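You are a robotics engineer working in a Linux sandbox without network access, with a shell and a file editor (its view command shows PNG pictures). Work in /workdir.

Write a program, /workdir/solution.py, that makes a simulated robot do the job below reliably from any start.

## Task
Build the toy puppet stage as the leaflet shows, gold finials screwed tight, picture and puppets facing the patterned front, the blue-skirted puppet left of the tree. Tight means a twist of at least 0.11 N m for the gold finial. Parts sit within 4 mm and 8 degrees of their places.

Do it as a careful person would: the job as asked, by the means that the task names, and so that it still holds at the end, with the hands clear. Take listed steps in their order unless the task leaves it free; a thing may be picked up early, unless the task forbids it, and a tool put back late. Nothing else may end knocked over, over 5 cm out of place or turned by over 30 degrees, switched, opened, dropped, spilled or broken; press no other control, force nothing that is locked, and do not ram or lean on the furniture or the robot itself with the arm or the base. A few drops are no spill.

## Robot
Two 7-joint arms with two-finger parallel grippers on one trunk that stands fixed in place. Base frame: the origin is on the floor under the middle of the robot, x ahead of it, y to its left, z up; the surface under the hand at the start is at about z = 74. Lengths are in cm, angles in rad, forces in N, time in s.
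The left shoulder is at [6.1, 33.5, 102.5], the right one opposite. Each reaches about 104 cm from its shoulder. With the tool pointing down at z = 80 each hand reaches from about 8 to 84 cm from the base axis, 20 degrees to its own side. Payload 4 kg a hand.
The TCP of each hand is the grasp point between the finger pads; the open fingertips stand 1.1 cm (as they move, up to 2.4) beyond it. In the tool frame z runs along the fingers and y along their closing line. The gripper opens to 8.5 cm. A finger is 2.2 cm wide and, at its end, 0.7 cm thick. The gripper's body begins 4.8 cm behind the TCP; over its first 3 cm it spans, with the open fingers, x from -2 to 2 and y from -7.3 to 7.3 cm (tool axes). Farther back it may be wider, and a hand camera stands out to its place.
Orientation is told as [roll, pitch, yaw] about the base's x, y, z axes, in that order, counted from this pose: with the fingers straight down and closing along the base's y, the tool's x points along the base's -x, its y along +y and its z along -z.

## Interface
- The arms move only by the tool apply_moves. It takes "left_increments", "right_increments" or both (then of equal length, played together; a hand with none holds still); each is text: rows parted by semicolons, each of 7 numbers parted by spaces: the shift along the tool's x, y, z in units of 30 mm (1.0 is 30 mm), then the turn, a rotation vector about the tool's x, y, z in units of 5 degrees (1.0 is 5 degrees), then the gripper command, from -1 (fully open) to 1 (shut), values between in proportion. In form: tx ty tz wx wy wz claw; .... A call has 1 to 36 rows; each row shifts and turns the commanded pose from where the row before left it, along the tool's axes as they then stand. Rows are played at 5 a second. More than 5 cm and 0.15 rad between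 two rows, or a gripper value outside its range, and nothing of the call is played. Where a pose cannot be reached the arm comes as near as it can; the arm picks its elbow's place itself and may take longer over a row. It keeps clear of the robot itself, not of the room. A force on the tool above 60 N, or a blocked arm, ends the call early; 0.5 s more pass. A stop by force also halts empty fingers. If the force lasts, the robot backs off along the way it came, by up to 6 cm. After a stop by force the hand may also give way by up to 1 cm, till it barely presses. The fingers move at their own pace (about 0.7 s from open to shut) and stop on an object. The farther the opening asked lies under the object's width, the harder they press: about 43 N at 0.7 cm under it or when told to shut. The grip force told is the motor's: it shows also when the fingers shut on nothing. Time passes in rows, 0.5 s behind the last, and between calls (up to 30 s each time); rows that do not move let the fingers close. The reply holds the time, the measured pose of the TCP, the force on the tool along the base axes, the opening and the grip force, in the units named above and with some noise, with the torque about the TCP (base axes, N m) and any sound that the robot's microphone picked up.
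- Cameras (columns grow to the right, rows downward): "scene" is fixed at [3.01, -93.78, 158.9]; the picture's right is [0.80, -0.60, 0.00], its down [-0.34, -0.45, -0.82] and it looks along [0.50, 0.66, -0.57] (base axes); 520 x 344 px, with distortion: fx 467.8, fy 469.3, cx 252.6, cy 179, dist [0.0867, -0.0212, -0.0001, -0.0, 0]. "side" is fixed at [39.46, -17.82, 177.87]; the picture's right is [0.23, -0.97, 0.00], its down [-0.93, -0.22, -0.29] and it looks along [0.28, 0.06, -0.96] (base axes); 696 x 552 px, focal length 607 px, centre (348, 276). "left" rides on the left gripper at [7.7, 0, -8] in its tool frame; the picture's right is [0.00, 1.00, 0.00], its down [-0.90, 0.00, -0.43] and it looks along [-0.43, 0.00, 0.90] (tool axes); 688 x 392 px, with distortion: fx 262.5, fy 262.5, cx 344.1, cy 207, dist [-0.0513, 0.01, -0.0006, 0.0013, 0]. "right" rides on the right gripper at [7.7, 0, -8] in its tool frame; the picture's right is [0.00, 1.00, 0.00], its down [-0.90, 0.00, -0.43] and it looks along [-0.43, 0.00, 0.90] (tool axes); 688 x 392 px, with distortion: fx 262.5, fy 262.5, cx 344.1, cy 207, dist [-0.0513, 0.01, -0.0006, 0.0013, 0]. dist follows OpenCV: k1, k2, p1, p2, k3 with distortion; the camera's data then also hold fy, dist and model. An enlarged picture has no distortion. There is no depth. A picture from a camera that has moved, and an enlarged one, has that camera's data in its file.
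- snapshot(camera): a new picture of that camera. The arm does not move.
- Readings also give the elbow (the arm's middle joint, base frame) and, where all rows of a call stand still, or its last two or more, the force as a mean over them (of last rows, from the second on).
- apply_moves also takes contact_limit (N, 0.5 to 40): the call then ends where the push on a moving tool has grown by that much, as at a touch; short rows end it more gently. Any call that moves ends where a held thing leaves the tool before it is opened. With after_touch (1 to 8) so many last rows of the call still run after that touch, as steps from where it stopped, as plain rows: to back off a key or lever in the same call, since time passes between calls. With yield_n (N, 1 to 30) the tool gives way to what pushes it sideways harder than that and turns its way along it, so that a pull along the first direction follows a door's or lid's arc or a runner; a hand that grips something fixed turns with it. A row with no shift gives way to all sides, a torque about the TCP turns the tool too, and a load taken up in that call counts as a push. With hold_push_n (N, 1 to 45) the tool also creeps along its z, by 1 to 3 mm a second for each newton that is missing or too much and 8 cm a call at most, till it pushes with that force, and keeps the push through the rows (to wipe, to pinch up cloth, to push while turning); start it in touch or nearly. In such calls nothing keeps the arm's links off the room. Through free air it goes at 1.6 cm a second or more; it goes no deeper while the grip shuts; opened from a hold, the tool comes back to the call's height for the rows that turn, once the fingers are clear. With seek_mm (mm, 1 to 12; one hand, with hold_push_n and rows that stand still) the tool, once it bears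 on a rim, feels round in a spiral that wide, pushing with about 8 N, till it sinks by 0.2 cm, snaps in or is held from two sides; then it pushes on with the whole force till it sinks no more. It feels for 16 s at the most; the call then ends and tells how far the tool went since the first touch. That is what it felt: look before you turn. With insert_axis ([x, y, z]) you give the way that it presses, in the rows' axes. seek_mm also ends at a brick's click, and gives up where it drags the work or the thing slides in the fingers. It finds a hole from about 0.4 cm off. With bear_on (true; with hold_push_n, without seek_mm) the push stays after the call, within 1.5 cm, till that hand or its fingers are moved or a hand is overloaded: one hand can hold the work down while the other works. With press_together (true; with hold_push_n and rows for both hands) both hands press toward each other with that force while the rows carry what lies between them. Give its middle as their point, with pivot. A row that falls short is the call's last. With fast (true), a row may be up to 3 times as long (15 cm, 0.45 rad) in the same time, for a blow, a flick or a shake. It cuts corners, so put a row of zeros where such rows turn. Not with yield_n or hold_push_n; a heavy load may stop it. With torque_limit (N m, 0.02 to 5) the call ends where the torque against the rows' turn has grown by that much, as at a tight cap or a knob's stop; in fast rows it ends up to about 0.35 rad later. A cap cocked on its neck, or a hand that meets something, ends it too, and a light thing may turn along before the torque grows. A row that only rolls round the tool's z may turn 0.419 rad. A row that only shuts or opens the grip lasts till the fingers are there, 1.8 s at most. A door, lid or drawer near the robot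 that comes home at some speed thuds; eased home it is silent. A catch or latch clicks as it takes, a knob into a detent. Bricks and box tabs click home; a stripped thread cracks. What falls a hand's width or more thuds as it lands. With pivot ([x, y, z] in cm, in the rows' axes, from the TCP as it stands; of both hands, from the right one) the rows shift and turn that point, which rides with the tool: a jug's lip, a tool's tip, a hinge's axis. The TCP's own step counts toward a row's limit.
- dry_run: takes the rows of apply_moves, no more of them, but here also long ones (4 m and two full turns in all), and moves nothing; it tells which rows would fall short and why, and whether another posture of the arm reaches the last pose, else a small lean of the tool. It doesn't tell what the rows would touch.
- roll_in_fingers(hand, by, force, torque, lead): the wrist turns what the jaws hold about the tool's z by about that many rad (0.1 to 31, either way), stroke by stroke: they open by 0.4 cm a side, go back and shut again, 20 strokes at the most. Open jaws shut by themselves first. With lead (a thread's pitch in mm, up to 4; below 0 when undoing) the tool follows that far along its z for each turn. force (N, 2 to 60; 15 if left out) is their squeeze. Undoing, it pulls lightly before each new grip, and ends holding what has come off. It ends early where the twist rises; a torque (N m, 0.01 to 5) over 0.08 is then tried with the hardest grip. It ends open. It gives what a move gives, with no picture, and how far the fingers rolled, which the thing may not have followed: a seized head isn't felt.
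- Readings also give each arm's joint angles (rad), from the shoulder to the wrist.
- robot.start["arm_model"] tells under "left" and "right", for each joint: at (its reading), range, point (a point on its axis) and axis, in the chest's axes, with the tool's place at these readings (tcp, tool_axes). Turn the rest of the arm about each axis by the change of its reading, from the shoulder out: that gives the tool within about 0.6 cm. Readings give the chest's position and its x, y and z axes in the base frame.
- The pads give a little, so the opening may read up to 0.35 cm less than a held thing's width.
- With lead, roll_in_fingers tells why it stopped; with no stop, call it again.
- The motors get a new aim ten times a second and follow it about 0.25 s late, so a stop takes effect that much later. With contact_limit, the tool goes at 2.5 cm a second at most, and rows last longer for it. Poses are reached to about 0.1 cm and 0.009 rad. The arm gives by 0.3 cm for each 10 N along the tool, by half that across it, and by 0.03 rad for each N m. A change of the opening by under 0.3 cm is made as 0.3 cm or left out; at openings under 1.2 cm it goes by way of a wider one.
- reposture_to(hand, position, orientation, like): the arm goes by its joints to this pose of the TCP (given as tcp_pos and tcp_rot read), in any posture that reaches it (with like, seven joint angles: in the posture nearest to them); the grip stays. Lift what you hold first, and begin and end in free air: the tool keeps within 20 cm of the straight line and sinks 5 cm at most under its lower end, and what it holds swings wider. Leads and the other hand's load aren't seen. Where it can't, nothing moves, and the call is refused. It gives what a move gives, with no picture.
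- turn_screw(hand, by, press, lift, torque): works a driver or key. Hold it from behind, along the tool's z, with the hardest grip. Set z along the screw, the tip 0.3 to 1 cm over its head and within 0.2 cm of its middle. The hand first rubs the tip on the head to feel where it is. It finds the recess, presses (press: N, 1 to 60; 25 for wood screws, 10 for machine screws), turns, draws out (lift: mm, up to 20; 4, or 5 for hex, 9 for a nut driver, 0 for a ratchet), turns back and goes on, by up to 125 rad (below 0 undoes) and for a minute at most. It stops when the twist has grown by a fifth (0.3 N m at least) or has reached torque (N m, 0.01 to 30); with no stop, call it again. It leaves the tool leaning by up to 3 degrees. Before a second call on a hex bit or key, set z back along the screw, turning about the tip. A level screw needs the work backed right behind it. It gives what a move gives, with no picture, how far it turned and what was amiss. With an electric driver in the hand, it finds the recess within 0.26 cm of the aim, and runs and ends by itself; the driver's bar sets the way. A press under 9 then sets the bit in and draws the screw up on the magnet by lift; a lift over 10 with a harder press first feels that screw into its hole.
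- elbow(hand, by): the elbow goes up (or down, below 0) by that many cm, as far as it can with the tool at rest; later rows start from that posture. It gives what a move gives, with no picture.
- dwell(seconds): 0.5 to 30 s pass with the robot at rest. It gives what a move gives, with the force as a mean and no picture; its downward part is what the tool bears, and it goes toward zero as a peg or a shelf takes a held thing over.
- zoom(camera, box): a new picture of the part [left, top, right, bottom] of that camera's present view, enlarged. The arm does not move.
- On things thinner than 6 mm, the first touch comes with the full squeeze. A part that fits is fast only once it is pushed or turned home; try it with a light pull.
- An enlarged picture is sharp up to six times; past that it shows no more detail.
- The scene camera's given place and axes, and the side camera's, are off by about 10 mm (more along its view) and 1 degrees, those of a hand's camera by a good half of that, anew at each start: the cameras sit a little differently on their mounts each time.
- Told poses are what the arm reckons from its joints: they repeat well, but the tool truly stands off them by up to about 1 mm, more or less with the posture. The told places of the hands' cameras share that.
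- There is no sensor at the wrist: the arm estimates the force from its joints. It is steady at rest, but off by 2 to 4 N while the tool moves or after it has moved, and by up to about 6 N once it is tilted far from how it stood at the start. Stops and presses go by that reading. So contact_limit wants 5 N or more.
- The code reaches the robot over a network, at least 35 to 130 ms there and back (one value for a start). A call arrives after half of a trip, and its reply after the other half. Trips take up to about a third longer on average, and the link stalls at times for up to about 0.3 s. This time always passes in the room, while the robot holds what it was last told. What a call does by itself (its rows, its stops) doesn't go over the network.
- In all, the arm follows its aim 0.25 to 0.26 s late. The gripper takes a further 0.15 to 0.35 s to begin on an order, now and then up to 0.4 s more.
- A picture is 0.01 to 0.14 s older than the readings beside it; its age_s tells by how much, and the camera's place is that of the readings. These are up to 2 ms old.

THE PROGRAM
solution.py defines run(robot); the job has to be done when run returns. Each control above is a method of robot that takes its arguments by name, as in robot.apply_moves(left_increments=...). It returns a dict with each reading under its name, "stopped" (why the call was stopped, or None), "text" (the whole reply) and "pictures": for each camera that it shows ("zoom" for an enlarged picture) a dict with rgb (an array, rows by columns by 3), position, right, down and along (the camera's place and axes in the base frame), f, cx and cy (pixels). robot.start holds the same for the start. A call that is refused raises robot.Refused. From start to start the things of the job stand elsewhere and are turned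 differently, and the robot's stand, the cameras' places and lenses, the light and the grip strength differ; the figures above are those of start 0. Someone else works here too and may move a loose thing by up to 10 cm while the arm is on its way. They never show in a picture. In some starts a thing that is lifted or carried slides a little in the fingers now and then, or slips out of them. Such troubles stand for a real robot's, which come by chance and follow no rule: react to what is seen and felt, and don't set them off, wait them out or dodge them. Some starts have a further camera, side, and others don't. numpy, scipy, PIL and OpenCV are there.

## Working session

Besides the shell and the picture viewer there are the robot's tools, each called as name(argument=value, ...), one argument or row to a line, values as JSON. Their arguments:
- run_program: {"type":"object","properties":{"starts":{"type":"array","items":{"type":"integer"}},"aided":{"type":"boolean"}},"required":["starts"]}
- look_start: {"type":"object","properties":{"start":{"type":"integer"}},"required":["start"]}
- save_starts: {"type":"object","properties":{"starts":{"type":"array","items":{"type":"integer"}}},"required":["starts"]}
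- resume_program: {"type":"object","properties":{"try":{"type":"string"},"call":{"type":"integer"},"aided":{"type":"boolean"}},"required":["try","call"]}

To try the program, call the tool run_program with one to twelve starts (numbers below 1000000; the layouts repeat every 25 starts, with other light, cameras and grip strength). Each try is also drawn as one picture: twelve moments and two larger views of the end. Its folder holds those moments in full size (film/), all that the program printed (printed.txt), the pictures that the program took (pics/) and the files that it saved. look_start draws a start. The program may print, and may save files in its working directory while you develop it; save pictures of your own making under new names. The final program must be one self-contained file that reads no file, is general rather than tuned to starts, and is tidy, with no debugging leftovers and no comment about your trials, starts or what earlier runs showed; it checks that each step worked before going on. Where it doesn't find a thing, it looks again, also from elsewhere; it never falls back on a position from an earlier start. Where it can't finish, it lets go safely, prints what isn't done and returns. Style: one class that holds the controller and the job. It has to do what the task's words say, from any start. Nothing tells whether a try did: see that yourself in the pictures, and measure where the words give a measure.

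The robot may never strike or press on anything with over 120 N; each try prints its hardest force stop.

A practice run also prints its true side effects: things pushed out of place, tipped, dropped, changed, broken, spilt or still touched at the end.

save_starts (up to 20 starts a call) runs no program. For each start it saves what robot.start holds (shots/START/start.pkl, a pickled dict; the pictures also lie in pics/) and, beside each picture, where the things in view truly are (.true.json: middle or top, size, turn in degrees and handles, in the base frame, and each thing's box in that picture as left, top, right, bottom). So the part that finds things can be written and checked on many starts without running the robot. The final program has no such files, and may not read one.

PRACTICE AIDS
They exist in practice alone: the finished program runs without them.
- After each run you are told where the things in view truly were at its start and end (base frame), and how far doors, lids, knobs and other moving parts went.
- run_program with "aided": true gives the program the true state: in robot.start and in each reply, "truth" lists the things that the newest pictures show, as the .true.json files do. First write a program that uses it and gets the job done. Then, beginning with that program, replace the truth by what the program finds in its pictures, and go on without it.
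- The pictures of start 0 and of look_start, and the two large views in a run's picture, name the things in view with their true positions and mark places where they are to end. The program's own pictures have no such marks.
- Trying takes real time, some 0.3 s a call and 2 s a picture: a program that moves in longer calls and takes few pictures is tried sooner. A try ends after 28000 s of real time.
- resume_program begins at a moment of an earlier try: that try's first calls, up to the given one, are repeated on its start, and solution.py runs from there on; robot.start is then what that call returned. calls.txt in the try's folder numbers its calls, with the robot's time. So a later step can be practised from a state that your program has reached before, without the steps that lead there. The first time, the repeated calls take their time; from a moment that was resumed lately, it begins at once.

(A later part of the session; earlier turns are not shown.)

run_program(
  starts=[824,825,826,827,828,829,830,831,832,833,834,837],
)

```text
start 824: the program ran to its end; ended at 1242 s after 922 calls; force stops 0; side effects: none; picture: runs/057_start824/film.png
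truly, at the start (base frame, cm): stage floor middle [67.5, -11.0, 75.2], turned -99.0 degrees; grooved stage post middle [77.0, 19.7, 84.2], turned -128.0 degrees; black trestle middle [69.1, 25.8, 77.4], turned -128.0 degrees; grooved stage post middle [70.9, 11.8, 84.2], turned 52.0 degrees; black trestle middle [63.0, 17.9, 77.4], turned -128.0 degrees; painted backdrop middle [71.0, -48.2, 81.8], turned -100.0 degrees; carved gable middle [55.6, 1.5, 76.7], turned -85.0 degrees; green banana trunk middle [48.4, -30.4, 75.4], turned -94.0 degrees; blue-skirted little puppet middle [59.2, -54.3, 79.7], turned -100.0 degrees; leaf-shaped tree middle [61.9, -37.5, 80.0], turned -100.0 degrees; red-faced little puppet middle [60.5, -45.9, 79.7], turned -100.0 degrees; gold finial middle [55.7, 32.6, 75.5], turned -77.0 degrees; gold finial middle [57.2, 26.1, 75.5], turned -118.0 degrees; post holder middle [69.6, 19.1, 75.1], turned -128.0 degrees; figure holder middle [65.1, -47.2, 75.1], turned -100.0 degrees
truly, at the end (base frame, cm): stage floor middle [67.6, -11.0, 75.2], turned -99.0 degrees; grooved stage post middle [73.7, 0.6, 84.5], turned -103.0 degrees; black trestle middle [65.3, -1.3, 77.6], turned -99.0 degrees; grooved stage post middle [69.7, -24.0, 84.4], turned 77.0 degrees; black trestle middle [62.3, -19.5, 77.6], turned -99.0 degrees; painted backdrop middle [71.7, -11.7, 83.8], turned -99.0 degrees; carved gable middle [71.7, -11.8, 94.1], turned -99.0 degrees; green banana trunk middle [63.9, -10.3, 79.7], turned -99.0 degrees; blue-skirted little puppet middle [64.9, -4.8, 84.6], turned -100.0 degrees; leaf-shaped tree middle [63.9, -10.3, 84.9], turned -99.0 degrees; red-faced little puppet middle [62.9, -15.9, 84.6], turned -101.0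 degrees; gold finial middle [73.7, 0.6, 94.4], turned 48.0 degrees; gold finial middle [69.6, -24.1, 94.4], turned -138.0 degrees; figure holder middle [65.1, -47.2, 75.1], turned -100.0 degrees; post holder middle [69.6, 19.1, 75.1], turned -128.0 degrees
The stage is built.

start 825: the program ran to its end; ended at 1240 s after 924 calls; force stops 0; side effects: none; picture: runs/057_start825/film.png
truly, at the start (base frame, cm): stage floor middle [67.5, -11.0, 75.2], turned -99.0 degrees; grooved stage post middle [82.1, 26.4, 84.2], turned -86.0 degrees; black trestle middle [72.1, 25.8, 77.4], turned -86.0 degrees; grooved stage post middle [82.7, 16.4, 84.2], turned 94.0 degrees; black trestle middle [72.7, 15.8, 77.4], turned -86.0 degrees; painted backdrop middle [73.1, -47.1, 81.8], turned -101.0 degrees; carved gable middle [54.9, -4.1, 76.7], turned -99.0 degrees; green banana trunk middle [49.6, -32.6, 75.4], turned -107.0 degrees; blue-skirted little puppet middle [61.1, -52.9, 79.7], turned -101.0 degrees; leaf-shaped tree middle [64.4, -36.2, 80.0], turned -101.0 degrees; red-faced little puppet middle [62.6, -44.5, 79.7], turned -101.0 degrees; gold finial middle [54.9, 29.1, 75.5], turned -133.0 degrees; gold finial middle [60.1, 14.7, 75.5], turned -102.0 degrees; post holder middle [76.9, 21.1, 75.1], turned -86.0 degrees; figure holder middle [67.2, -45.9, 75.1], turned -101.0 degrees
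truly, at the end (base frame, cm): stage floor middle [67.6, -11.0, 75.2], turned -99.0 degrees; grooved stage post middle [73.7, 0.6, 84.5], turned -103.0 degrees; black trestle middle [65.3, -1.3, 77.6], turned -99.0 degrees; grooved stage post middle [69.7, -24.0, 84.5], turned 77.0 degrees; black trestle middle [62.3, -19.5, 77.6], turned -99.0 degrees; painted backdrop middle [71.7, -11.7, 83.8], turned -99.0 degrees; carved gable middle [71.7, -11.7, 94.1], turned -99.0 degrees; green banana trunk middle [63.8, -10.3, 79.7], turned -99.0 degrees; blue-skirted little puppet middle [64.8, -4.8, 84.6], turned -100.0 degrees; leaf-shaped tree middle [63.8, -10.3, 84.9], turned -100.0 degrees; red-faced little puppet middle [62.9, -15.9, 84.6], turned -100.0 degrees; gold finial middle [73.8, 0.7, 94.4], turned -139.0 degrees; gold finial middle [69.6, -24.1, 94.4], turned -159.0 degrees; figure holder middle [67.2, -45.9, 75.1], turned -101.0 degrees; post holder middle [76.9, 21.1, 75.1], turned -86.0 degrees
The stage is built.

start 826: the program ran to its end; ended at 1302 s after 944 calls; force stops 0; side effects: none; picture: runs/057_start826/film.png
truly, at the start (base frame, cm): stage floor middle [67.5, -11.0, 75.2], turned -99.0 degrees; grooved stage post middle [83.2, 17.2, 84.2], turned -119.0 degrees; black trestle middle [74.4, 22.1, 77.4], turned -119.0 degrees; grooved stage post middle [78.3, 8.5, 84.2], turned 61.0 degrees; black trestle middle [69.6, 13.4, 77.4], turned -119.0 degrees; painted backdrop middle [68.0, -43.5, 81.8], turned -92.0 degrees; carved gable middle [56.1, -4.7, 76.7], turned -106.0 degrees; green banana trunk middle [47.4, -32.0, 75.4], turned -102.0 degrees; blue-skirted little puppet middle [57.0, -51.1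, 79.7], turned -92.0 degrees; leaf-shaped tree middle [57.7, -34.1, 80.0], turned -92.0 degrees; red-faced little puppet middle [57.3, -42.6, 79.7], turned -92.0 degrees; gold finial middle [67.6, 27.5, 75.5], turned -78.0 degrees; gold finial middle [56.5, 21.8, 75.5], turned -81.0 degrees; figure holder middle [62.0, -43.3, 75.1], turned -92.0 degrees; post holder middle [75.9, 15.5, 75.1], turned -119.0 degrees
truly, at the end (base frame, cm): stage floor middle [67.6, -11.0, 75.2], turned -99.0 degrees; grooved stage post middle [73.7, 0.6, 84.5], turned -103.0 degrees; black trestle middle [65.3, -1.4, 77.6], turned -99.0 degrees; grooved stage post middle [69.7, -24.0, 84.5], turned 77.0 degrees; black trestle middle [62.3, -19.5, 77.6], turned -99.0 degrees; painted backdrop middle [71.7, -11.7, 83.8], turned -99.0 degrees; carved gable middle [71.7, -11.7, 94.1], turned -99.0 degrees; green banana trunk middle [63.9, -10.4, 79.7], turned -99.0 degrees; blue-skirted little puppet middle [64.9, -4.9, 84.6], turned -101.0 degrees; leaf-shaped tree middle [63.9, -10.4, 84.9], turned -99.0 degrees; red-faced little puppet middle [63.0, -15.9, 84.6], turned -100.0 degrees; gold finial middle [73.7, 0.6, 94.4], turned -100.0 degrees; gold finial middle [69.7, -24.1, 94.4], turned -142.0 degrees; figure holder middle [62.0, -43.3, 75.1], turned -92.0 degrees
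The stage is built.

start 827: the program ran to its end; ended at 1332 s after 1015 calls; force stops 0; side effects: none; picture: runs/057_start827/film.png
truly, at the start (base frame, cm): stage floor middle [67.5, -11.0, 75.2], turned -99.0 degrees; grooved stage post middle [82.8, 21.0, 84.2], turned -104.0 degrees; black trestle middle [73.1, 23.5, 77.4], turned -104.0 degrees; grooved stage post middle [80.3, 11.3, 84.2], turned 76.0 degrees; black trestle middle [70.7, 13.8, 77.4], turned -104.0 degrees; painted backdrop middle [70.7, -47.9, 81.8], turned -102.0 degrees; carved gable middle [52.7, -5.1, 76.7], turned -99.0 degrees; green banana trunk middle [47.5, -32.6, 75.4], turned -107.0 degrees; blue-skirted little puppet middle [58.6, -53.5, 79.7], turned -102.0 degrees; leaf-shaped tree middle [62.1, -36.8, 80.0], turned -102.0 degrees; red-faced little puppet middle [60.3, -45.1, 79.7], turned -102.0 degrees; gold finial middle [61.9, 26.4, 75.5], turned -77.0 degrees; gold finial middle [54.9, 23.7, 75.5], turned -93.0 degrees
truly, at the end (base frame, cm): stage floor middle [67.6, -11.1, 75.2], turned -99.0 degrees; grooved stage post middle [73.7, 0.6, 84.4], turned -103.0 degrees; black trestle middle [65.3, -1.4, 77.6], turned -99.0 degrees; grooved stage post middle [69.7, -24.1, 84.4], turned 78.0 degrees; black trestle middle [62.4, -19.6, 77.6], turned -99.0 degrees; painted backdrop middle [71.7, -11.8, 83.8], turned -99.0 degrees; carved gable middle [71.7, -11.7, 94.1], turned -99.0 degrees; green banana trunk middle [63.9, -10.5, 79.7], turned -99.0 degrees; blue-skirted little puppet middle [64.9, -5.0, 84.6], turned -100.0 degrees; leaf-shaped tree middle [63.9, -10.5, 84.9], turned -99.0 degrees; red-faced little puppet middle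 [63.0, -16.0, 84.6], turned -100.0 degrees; gold finial middle [73.8, 0.7, 94.4], turned -123.0 degrees; gold finial middle [69.7, -24.2, 94.4], turned -76.0 degrees; figure holder middle [64.8, -46.6, 75.1], turned -102.0 degrees
The stage is built.

start 828: the program ran to its end; ended at 1240 s after 906 calls; force stops 0; side effects: none; picture: runs/057_start828/film.png
truly, at the start (base frame, cm): stage floor middle [67.5, -11.0, 75.2], turned -99.0 degrees; grooved stage post middle [80.1, 28.9, 84.2], turned -74.0 degrees; black trestle middle [70.4, 26.1, 77.4], turned -74.0 degrees; grooved stage post middle [82.8, 19.3, 84.2], turned 106.0 degrees; black trestle middle [73.2, 16.5, 77.4], turned -74.0 degrees; painted backdrop middle [73.3, -47.1, 81.8], turned -89.0 degrees; carved gable middle [59.6, 0.3, 76.7], turned -117.0 degrees; green banana trunk middle [48.4, -30.2, 75.4], turned -100.0 degrees; blue-skirted little puppet middle [62.8, -55.2, 79.7], turned -89.0 degrees; leaf-shaped tree middle [62.5, -38.2, 80.0], turned -89.0 degrees; red-faced little puppet middle [62.6, -46.7, 79.7], turned -89.0 degrees; gold finial middle [57.1, 13.1, 75.5], turned -127.0 degrees; gold finial middle [55.3, 25.4, 75.5], turned -66.0 degrees; figure holder middle [67.4, -47.1, 75.1], turned -89.0 degrees
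truly, at the end (base frame, cm): stage floor middle [67.6, -11.1, 75.2], turned -100.0 degrees; grooved stage post middle [73.9, 0.5, 84.5], turned -104.0 degrees; black trestle middle [65.4, -1.4, 77.6], turned -99.0 degrees; grooved stage post middle [69.7, -24.1, 84.5], turned 77.0 degrees; black trestle middle [62.3, -19.5, 77.6], turned -100.0 degrees; painted backdrop middle [71.7, -11.8, 83.8], turned -99.0 degrees; carved gable middle [71.7, -11.7, 94.1], turned -100.0 degrees; green banana trunk middle [63.8, -10.5, 79.7], turned -100.0 degrees; blue-skirted little puppet middle [64.9, -5.0, 84.6], turned -100.0 degrees; leaf-shaped tree middle [63.9, -10.5, 84.9], turned -100.0 degrees; red-faced little puppet middle [62.9, -16.0, 84.6], turned -101.0 degrees; gold finial middle [69.7, -24.2, 94.4], turned -39.0 degrees; gold finial middle [73.9, 0.6, 94.4], turned -106.0 degrees; figure holder middle [67.3, -47.1, 75.1], turned -89.0 degrees; post holder middle [76.1, 22.6, 75.1], turned -74.0 degrees
truly, parts that move: desk fan vanes turns from 0 (shut) to 180 (open) degrees: 0 at the start, 0 to 0 on the way, 0 at the end; desk fan speed dial turns from 0 (shut) to 120 (open) degrees: 0 at the start, 0 to 0 on the way, 0 at the end
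The stage is built.

start 829: the program ran to its end; ended at 1301 s after 920 calls; force stops 0; side effects: none; picture: runs/057_start829/film.png
truly, at the start (base frame, cm): stage floor middle [67.5, -11.0, 75.2], turned -99.0 degrees; grooved stage post middle [82.9, 22.1, 84.2], turned -81.0 degrees; black trestle middle [73.0, 20.5, 77.4], turned -81.0 degrees; grooved stage post middle [84.5, 12.2, 84.2], turned 99.0 degrees; black trestle middle [74.7, 10.6, 77.4], turned -81.0 degrees; painted backdrop middle [67.7, -46.8, 81.8], turned -86.0 degrees; carved gable middle [54.7, -2.7, 76.7], turned -119.0 degrees; green banana trunk middle [47.4, -32.0, 75.4], turned -102.0 degrees; blue-skirted little puppet middle [57.6, -55.5, 79.7], turned -86.0 degrees; leaf-shaped tree middle [56.4, -38.5, 80.0], turned -86.0 degrees; red-faced little puppet middle [57.0, -47.0, 79.7], turned -86.0 degrees; gold finial middle [69.2, 28.8, 75.5], turned -122.0 degrees; gold finial middle [53.2, 16.4, 75.5], turned -124.0 degrees; post holder middle [78.3, 16.3, 75.1], turned -81.0 degrees; figure holder middle [61.8, -47.2, 75.1], turned -86.0 degrees
truly, at the end (base frame, cm): stage floor middle [67.6, -11.0, 75.2], turned -99.0 degrees; grooved stage post middle [73.7, 0.6, 84.5], turned -103.0 degrees; black trestle middle [65.3, -1.3, 77.6], turned -99.0 degrees; grooved stage post middle [69.7, -24.0, 84.4], turned 77.0 degrees; black trestle middle [62.3, -19.5, 77.6], turned -99.0 degrees; painted backdrop middle [71.7, -11.7, 83.8], turned -99.0 degrees; carved gable middle [71.7, -11.6, 94.1], turned -100.0 degrees; green banana trunk middle [63.8, -10.3, 79.7], turned -99.0 degrees; blue-skirted little puppet middle [64.9, -4.8, 84.6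], turned -99.0 degrees; leaf-shaped tree middle [63.9, -10.3, 84.9], turned -100.0 degrees; red-faced little puppet middle [62.9, -15.8, 84.6], turned -99.0 degrees; gold finial middle [73.8, 0.7, 94.4], turned -100.0 degrees; gold finial middle [69.6, -24.1, 94.4], turned 10.0 degrees; figure holder middle [61.7, -47.2, 75.1], turned -86.0 degrees
The stage is built.

start 830: the program ran to its end; ended at 1296 s after 951 calls; force stops 0; side effects: none; picture: runs/057_start830/film.png
truly, at the start (base frame, cm): stage floor middle [67.5, -11.0, 75.2], turned -99.0 degrees; grooved stage post middle [80.5, 20.1, 84.2], turned -116.0 degrees; black trestle middle [71.5, 24.5, 77.4], turned -116.0 degrees; grooved stage post middle [76.1, 11.1, 84.2], turned 64.0 degrees; black trestle middle [67.1, 15.5, 77.4], turned -116.0 degrees; painted backdrop middle [68.3, -44.6, 81.8], turned -103.0 degrees; carved gable middle [53.4, -4.9, 76.7], turned -98.0 degrees; green banana trunk middle [47.4, -32.0, 75.4], turned -102.0 degrees; blue-skirted little puppet middle [56.2, -50.0, 79.7], turned -103.0 degrees; leaf-shaped tree middle [60.0, -33.4, 80.0], turned -103.0 degrees; red-faced little puppet middle [58.0, -41.7, 79.7], turned -103.0 degrees; gold finial middle [57.7, 30.2, 75.5], turned -91.0 degrees; gold finial middle [51.8, 13.7, 75.5], turned -66.0 degrees; post holder middle [73.4, 18.0, 75.1], turned -116.0 degrees; figure holder middle [62.5, -43.2, 75.1], turned -103.0 degrees
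truly, at the end (base frame, cm): stage floor middle [67.6, -11.0, 75.2], turned -100.0 degrees; grooved stage post middle [73.8, 0.6, 84.5], turned -102.0 degrees; black trestle middle [65.3, -1.3, 77.6], turned -99.0 degrees; grooved stage post middle [69.6, -24.0, 84.5], turned 77.0 degrees; black trestle middle [62.3, -19.5, 77.6], turned -100.0 degrees; painted backdrop middle [71.7, -11.7, 83.8], turned -99.0 degrees; carved gable middle [71.6, -11.7, 94.1], turned -99.0 degrees; green banana trunk middle [63.8, -10.3, 79.7], turned -100.0 degrees; blue-skirted little puppet middle [64.9, -4.8, 84.6], turned -101.0 degrees; leaf-shaped tree middle [63.9, -10.3, 84.9], turned -100.0 degrees; red-faced little puppet middle [62.9, -15.9, 84.6], turned -100.0 degrees; gold finial middle [73.8, 0.7, 94.4], turned -152.0 degrees; gold finial middle [69.6, -24.1, 94.4], turned 63.0 degrees; figure holder middle [62.5, -43.2, 75.1], turned -103.0 degrees
the right hand has no clear way
The stage is built.

start 831: the program ran to its end; ended at 1365 s after 1008 calls; force stops 0; side effects: none; picture: runs/057_start831/film.png
truly, at the start (base frame, cm): stage floor middle [67.5, -11.0, 75.2], turned -99.0 degrees; grooved stage post middle [75.1, 16.8, 84.2], turned -124.0 degrees; black trestle middle [66.9, 22.5, 77.4], turned -124.0 degrees; grooved stage post middle [69.5, 8.6, 84.2], turned 56.0 degrees; black trestle middle [61.2, 14.2, 77.4], turned -124.0 degrees; painted backdrop middle [70.6, -47.9, 81.8], turned -92.0 degrees; carved gable middle [56.6, -6.8, 76.7], turned -101.0 degrees; green banana trunk middle [48.7, -32.3, 75.4], turned -107.0 degrees; blue-skirted little puppet middle [59.7, -55.5, 79.7], turned -92.0 degrees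; leaf-shaped tree middle [60.2, -38.5, 80.0], turned -92.0 degrees; red-faced little puppet middle [59.9, -47.0, 79.7], turned -92.0 degrees; gold finial middle [56.6, 31.2, 75.5], turned -85.0 degrees; gold finial middle [55.2, 23.2, 75.5], turned -67.0 degrees; post holder middle [67.8, 15.8, 75.1], turned -124.0 degrees; figure holder middle [64.7, -47.7, 75.1], turned -92.0 degrees
truly, at the end (base frame, cm): stage floor middle [67.6, -11.0, 75.2], turned -99.0 degrees; grooved stage post middle [73.7, 0.7, 84.4], turned -103.0 degrees; black trestle middle [65.3, -1.3, 77.6], turned -99.0 degrees; grooved stage post middle [69.7, -23.9, 84.5], turned 77.0 degrees; black trestle middle [62.4, -19.5, 77.6], turned -99.0 degrees; painted backdrop middle [71.7, -11.6, 83.8], turned -99.0 degrees; carved gable middle [71.7, -11.7, 94.1], turned -99.0 degrees; green banana trunk middle [63.9, -10.4, 79.7], turned -99.0 degrees; blue-skirted little puppet middle [64.8, -4.9, 84.6], turned -100.0 degrees; leaf-shaped tree middle [63.9, -10.4, 84.9], turned -99.0 degrees; red-faced little puppet middle [63.0, -15.9, 84.6], turned -100.0 degrees; gold finial middle [73.7, 0.8, 94.4], turned 61.0 degrees; gold finial middle [69.7, -24.0, 94.4], turned -36.0 degrees; figure holder middle [64.7, -47.7, 75.1], turned -92.0 degrees; post holder middle [67.7, 15.8, 75.1], turned -124.0 degrees
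The stage is built.

start 832: the program ran to its end; ended at 1472 s after 1018 calls; force stops 0; side effects: none; picture: runs/057_start832/film.png
truly, at the start (base frame, cm): stage floor middle [67.5, -11.0, 75.2], turned -99.0 degrees; grooved stage post middle [80.2, 21.0, 84.2], turned -93.0 degrees; black trestle middle [70.2, 21.4, 77.4], turned -93.0 degrees; grooved stage post middle [79.7, 11.0, 84.2], turned 87.0 degrees; black trestle middle [69.7, 11.4, 77.4], turned -93.0 degrees; painted backdrop middle [71.6, -44.4, 81.8], turned -77.0 degrees; carved gable middle [55.4, -4.9, 76.7], turned -102.0 degrees; green banana trunk middle [47.6, -29.6, 75.4], turned -104.0 degrees; blue-skirted little puppet middle [63.0, -54.6, 79.7], turned -77.0 degrees; leaf-shaped tree middle [59.1, -38.1, 80.0], turned -77.0 degrees; red-faced little puppet middle [61.0, -46.4, 79.7], turned -77.0 degrees; gold finial middle [63.4, 30.7, 75.5], turned -80.0 degrees; gold finial middle [59.3, 24.1, 75.5], turned -92.0 degrees; post holder middle [74.4, 16.2, 75.1], turned -93.0 degrees; figure holder middle [65.8, -45.8, 75.1], turned -77.0 degrees
truly, at the end (base frame, cm): stage floor middle [67.6, -11.0, 75.2], turned -99.0 degrees; grooved stage post middle [73.7, 0.7, 84.4], turned -103.0 degrees; black trestle middle [65.3, -1.3, 77.6], turned -99.0 degrees; grooved stage post middle [69.7, -24.0, 84.4], turned 77.0 degrees; black trestle middle [62.4, -19.5, 77.6], turned -99.0 degrees; painted backdrop middle [71.7, -11.6, 83.8], turned -99.0 degrees; carved gable middle [71.7, -11.6, 94.1], turned -99.0 degrees; green banana trunk middle [63.8, -10.4, 79.7], turned -99.0 degrees; blue-skirted little puppet middle [64.8, -4.9, 84.6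], turned -99.0 degrees; leaf-shaped tree middle [63.8, -10.4, 84.9], turned 82.0 degrees; red-faced little puppet middle [62.9, -16.0, 84.6], turned -100.0 degrees; gold finial middle [73.7, 0.8, 94.4], turned -110.0 degrees; gold finial middle [69.7, -24.1, 94.4], turned -93.0 degrees; figure holder middle [65.7, -45.8, 75.1], turned -77.0 degrees
truly, parts that move: desk fan vanes turns from 0 (shut) to 180 (open) degrees: 0 at the start, 0 to 0 on the way, 0 at the end
the tree slipped out of the fingers
no grip suited the tree
The stage is built.

start 833: the program ran to its end; ended at 1438 s after 1018 calls; force stops 0; side effects: none; picture: runs/057_start833/film.png
truly, at the start (base frame, cm): stage floor middle [67.5, -11.0, 75.2], turned -99.0 degrees; grooved stage post middle [78.5, 23.2, 84.2], turned -65.0 degrees; black trestle middle [69.4, 19.0, 77.4], turned -65.0 degrees; grooved stage post middle [82.6, 14.1, 84.2], turned 115.0 degrees; black trestle middle [73.5, 9.9, 77.4], turned -65.0 degrees; painted backdrop middle [67.2, -39.4, 81.8], turned -99.0 degrees; carved gable middle [55.0, -4.4, 76.7], turned -118.0 degrees; green banana trunk middle [47.4, -32.0, 75.4], turned -102.0 degrees; blue-skirted little puppet middle [55.5, -45.7, 79.7], turned -99.0 degrees; leaf-shaped tree middle [57.9, -28.9, 80.0], turned -99.0 degrees; red-faced little puppet middle [56.6, -37.3, 79.7], turned -99.0 degrees; gold finial middle [64.0, 31.4, 75.5], turned -87.0 degrees; gold finial middle [61.9, 25.0, 75.5], turned -109.0 degrees; post holder middle [75.5, 16.3, 75.1], turned -65.0 degrees; figure holder middle [61.3, -38.5, 75.1], turned -99.0 degrees
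truly, at the end (base frame, cm): stage floor middle [67.6, -10.8, 75.2], turned -99.0 degrees; grooved stage post middle [73.7, 0.9, 84.4], turned -103.0 degrees; black trestle middle [65.3, -1.1, 77.6], turned -99.0 degrees; grooved stage post middle [69.8, -23.8, 84.4], turned 77.0 degrees; black trestle middle [62.4, -19.3, 77.6], turned -99.0 degrees; painted backdrop middle [71.8, -11.5, 83.8], turned -99.0 degrees; carved gable middle [71.7, -11.5, 94.1], turned -99.0 degrees; green banana trunk middle [63.9, -10.1, 79.7], turned -99.0 degrees; blue-skirted little puppet middle [64.9, -4.6, 84.6], turned -100.0 degrees; leaf-shaped tree middle [63.9, -10.0, 84.9], turned -99.0 degrees; red-faced little puppet middle [62.9, -15.6, 84.6], turned -100.0 degrees; gold finial middle [73.7, 1.0, 94.4], turned 127.0 degrees; gold finial middle [69.8, -23.9, 94.4], turned 179.0 degrees; figure holder middle [61.3, -38.5, 75.1], turned -99.0 degrees
truly, parts that move: desk fan speed dial turns from 0 (shut) to 120 (open) degrees: 0 at the start, 0 to 0 on the way, 0 at the end
the left finial is not where it was
The stage is built.

start 834: the program ran to its end; ended at 1351 s after 928 calls; force stops 0; side effects: none; picture: runs/057_start834/film.png
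truly, at the start (base frame, cm): stage floor middle [67.5, -11.0, 75.2], turned -99.0 degrees; grooved stage post middle [82.6, 22.0, 84.2], turned -79.0 degrees; black trestle middle [72.8, 20.1, 77.4], turned -79.0 degrees; grooved stage post middle [84.5, 12.2, 84.2], turned 101.0 degrees; black trestle middle [74.7, 10.3, 77.4], turned -79.0 degrees; painted backdrop middle [71.7, -46.7, 81.8], turned -81.0 degrees; carved gable middle [56.3, -6.6, 76.7], turned -85.0 degrees; green banana trunk middle [48.1, -30.0, 75.4], turned -106.0 degrees; blue-skirted little puppet middle [62.4, -56.2, 79.7], turned -81.0 degrees; leaf-shaped tree middle [59.8, -39.4, 80.0], turned -81.0 degrees; red-faced little puppet middle [61.0, -47.8, 79.7], turned -81.0 degrees; gold finial middle [70.2, 29.8, 75.5], turned -115.0 degrees; gold finial middle [54.3, 17.4, 75.5], turned -132.0 degrees; figure holder middle [65.8, -47.6, 75.1], turned -81.0 degrees
truly, at the end (base frame, cm): stage floor middle [67.6, -11.0, 75.2], turned -99.0 degrees; grooved stage post middle [73.7, 0.6, 84.5], turned -103.0 degrees; black trestle middle [65.3, -1.3, 77.6], turned -99.0 degrees; grooved stage post middle [69.7, -24.0, 84.5], turned 77.0 degrees; black trestle middle [62.3, -19.5, 77.6], turned -100.0 degrees; painted backdrop middle [71.7, -11.7, 83.8], turned -99.0 degrees; carved gable middle [71.7, -11.7, 94.1], turned -99.0 degrees; green banana trunk middle [63.8, -10.3, 79.7], turned -99.0 degrees; blue-skirted little puppet middle [64.8, -4.8, 84.6], turned -101.0 degrees; leaf-shaped tree middle [63.8, -10.3, 84.9], turned -99.0 degrees; red-faced little puppet middle [62.9, -15.9, 84.6], turned -99.0 degrees; gold finial middle [73.8, 0.7, 94.4], turned -153.0 degrees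; gold finial middle [69.7, -24.1, 94.4], turned 173.0 degrees; figure holder middle [65.8, -47.6, 75.1], turned -81.0 degrees; post holder middle [78.1, 16.1, 75.1], turned -79.0 degrees; desk fan speed dial middle [96.3, 67.9, 94.2], turned to 0.0 degrees (shut 0.0, open 120.0)
truly, parts that move: desk fan speed dial turns from 0 (shut) to 120 (open) degrees: 0 at the start, 0 to 0 on the way, 0 at the end
The stage is built.

start 837: the program ran to its end; ended at 1399 s after 947 calls; force stops 0; side effects: none; picture: runs/057_start837/film.png
truly, at the start (base frame, cm): stage floor middle [67.5, -11.0, 75.2], turned -99.0 degrees; grooved stage post middle [84.7, 24.5, 84.2], turned -86.0 degrees; black trestle middle [74.7, 23.8, 77.4], turned -86.0 degrees; grooved stage post middle [85.4, 14.5, 84.2], turned 94.0 degrees; black trestle middle [75.5, 13.8, 77.4], turned -86.0 degrees; painted backdrop middle [76.4, -47.5, 81.8], turned -93.0 degrees; carved gable middle [58.1, 2.7, 76.7], turned -122.0 degrees; green banana trunk middle [48.2, -36.2, 75.4], turned -117.0 degrees; blue-skirted little puppet middle [65.4, -54.9, 79.7], turned -93.0 degrees; leaf-shaped tree middle [66.2, -37.9, 80.0], turned -93.0 degrees; red-faced little puppet middle [65.7, -46.4, 79.7], turned -93.0 degrees; gold finial middle [62.2, 33.2, 75.5], turned -62.0 degrees; gold finial middle [59.9, 17.1, 75.5], turned -119.0 degrees
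truly, at the end (base frame, cm): stage floor middle [67.6, -10.9, 75.2], turned -99.0 degrees; grooved stage post middle [73.8, 0.7, 84.4], turned -103.0 degrees; black trestle middle [65.4, -1.2, 77.6], turned -99.0 degrees; grooved stage post middle [69.8, -23.9, 84.4], turned 78.0 degrees; black trestle middle [62.4, -19.4, 77.6], turned -99.0 degrees; painted backdrop middle [71.7, -11.6, 83.8], turned -99.0 degrees; carved gable middle [71.7, -11.6, 94.1], turned -99.0 degrees; green banana trunk middle [63.9, -10.2, 79.7], turned -99.0 degrees; blue-skirted little puppet middle [64.9, -4.7, 84.6], turned -100.0 degrees; leaf-shaped tree middle [64.0, -10.2, 84.9], turned -99.0 degrees; red-faced little puppet middle [63.1, -15.7, 84.6], turned -102.0 degrees; gold finial middle [73.8, 0.8, 94.4], turned -110.0 degrees; gold finial middle [69.7, -24.0, 94.4], turned -93.0 degrees; figure holder middle [70.5, -47.2, 75.1], turned -93.0 degrees
the left hand has no clear way back
The stage is built.
```

```bash
cd /workdir && cmp solution.py work/final_057.py && echo same && python3 -m py_compile solution.py && echo compiles && wc -l solution.py && grep -nE "open\(|pickle|imwrite|np\.load|np\.save|truth" solution.py | head; ls runs | tail -14
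```

```text
same
compiles
2395 solution.py
056_start812
056_start820
057_start824
057_start825
057_start826
057_start827
057_start828
057_start829
057_start830
057_start831
057_start832
057_start833
057_start834
057_start837
```

View /workdir/runs/057_start832/film.png

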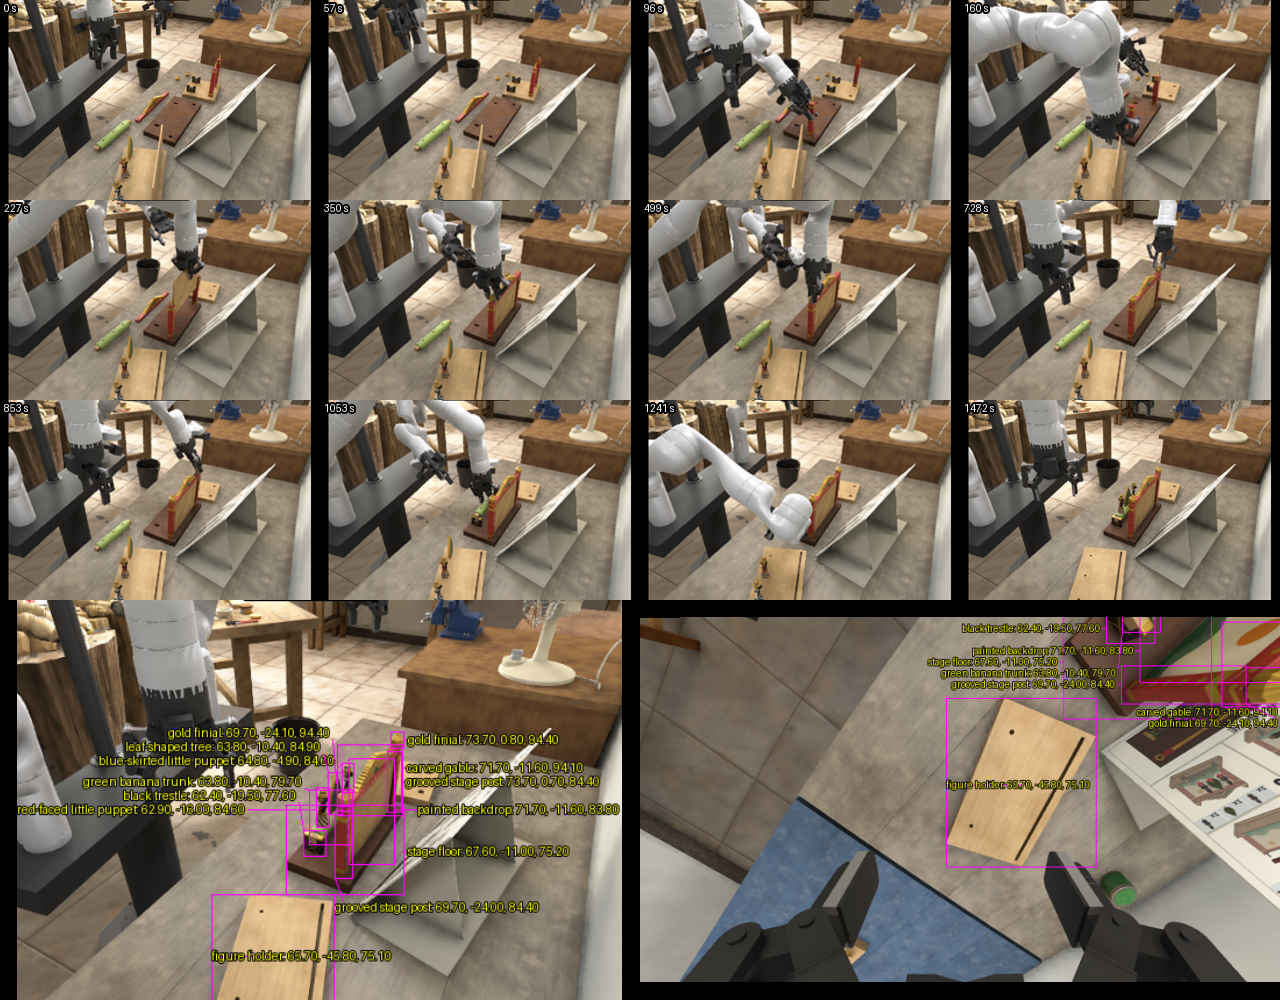

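```bash
cd /workdir && ls runs/057_start832; for s in 830 832 833 837; do echo "== $s"; cut -c1-260 runs/057_start$s/printed.txt | head -40; done; for s in 824 825 826 827 828 829 831 834; do echo "== $s"; cut -c1-200 runs/057_start$s/printed.txt | head -8; done
```

```text
calls.txt
film
film.png
pics
printed.txt
solution.py
== 830
the right hand has no clear way
The stage is built.
== 832
the tree slipped out of the fingers
no grip suited the tree
The stage is built.
== 833
the left finial is not where it was
The stage is built.
== 837
the left hand has no clear way back
The stage is built.
== 824
The stage is built.
== 825
The stage is built.
== 826
The stage is built.
== 827
The stage is built.
== 828
The stage is built.
== 829
The stage is built.
== 831
The stage is built.
== 834
The stage is built.
```

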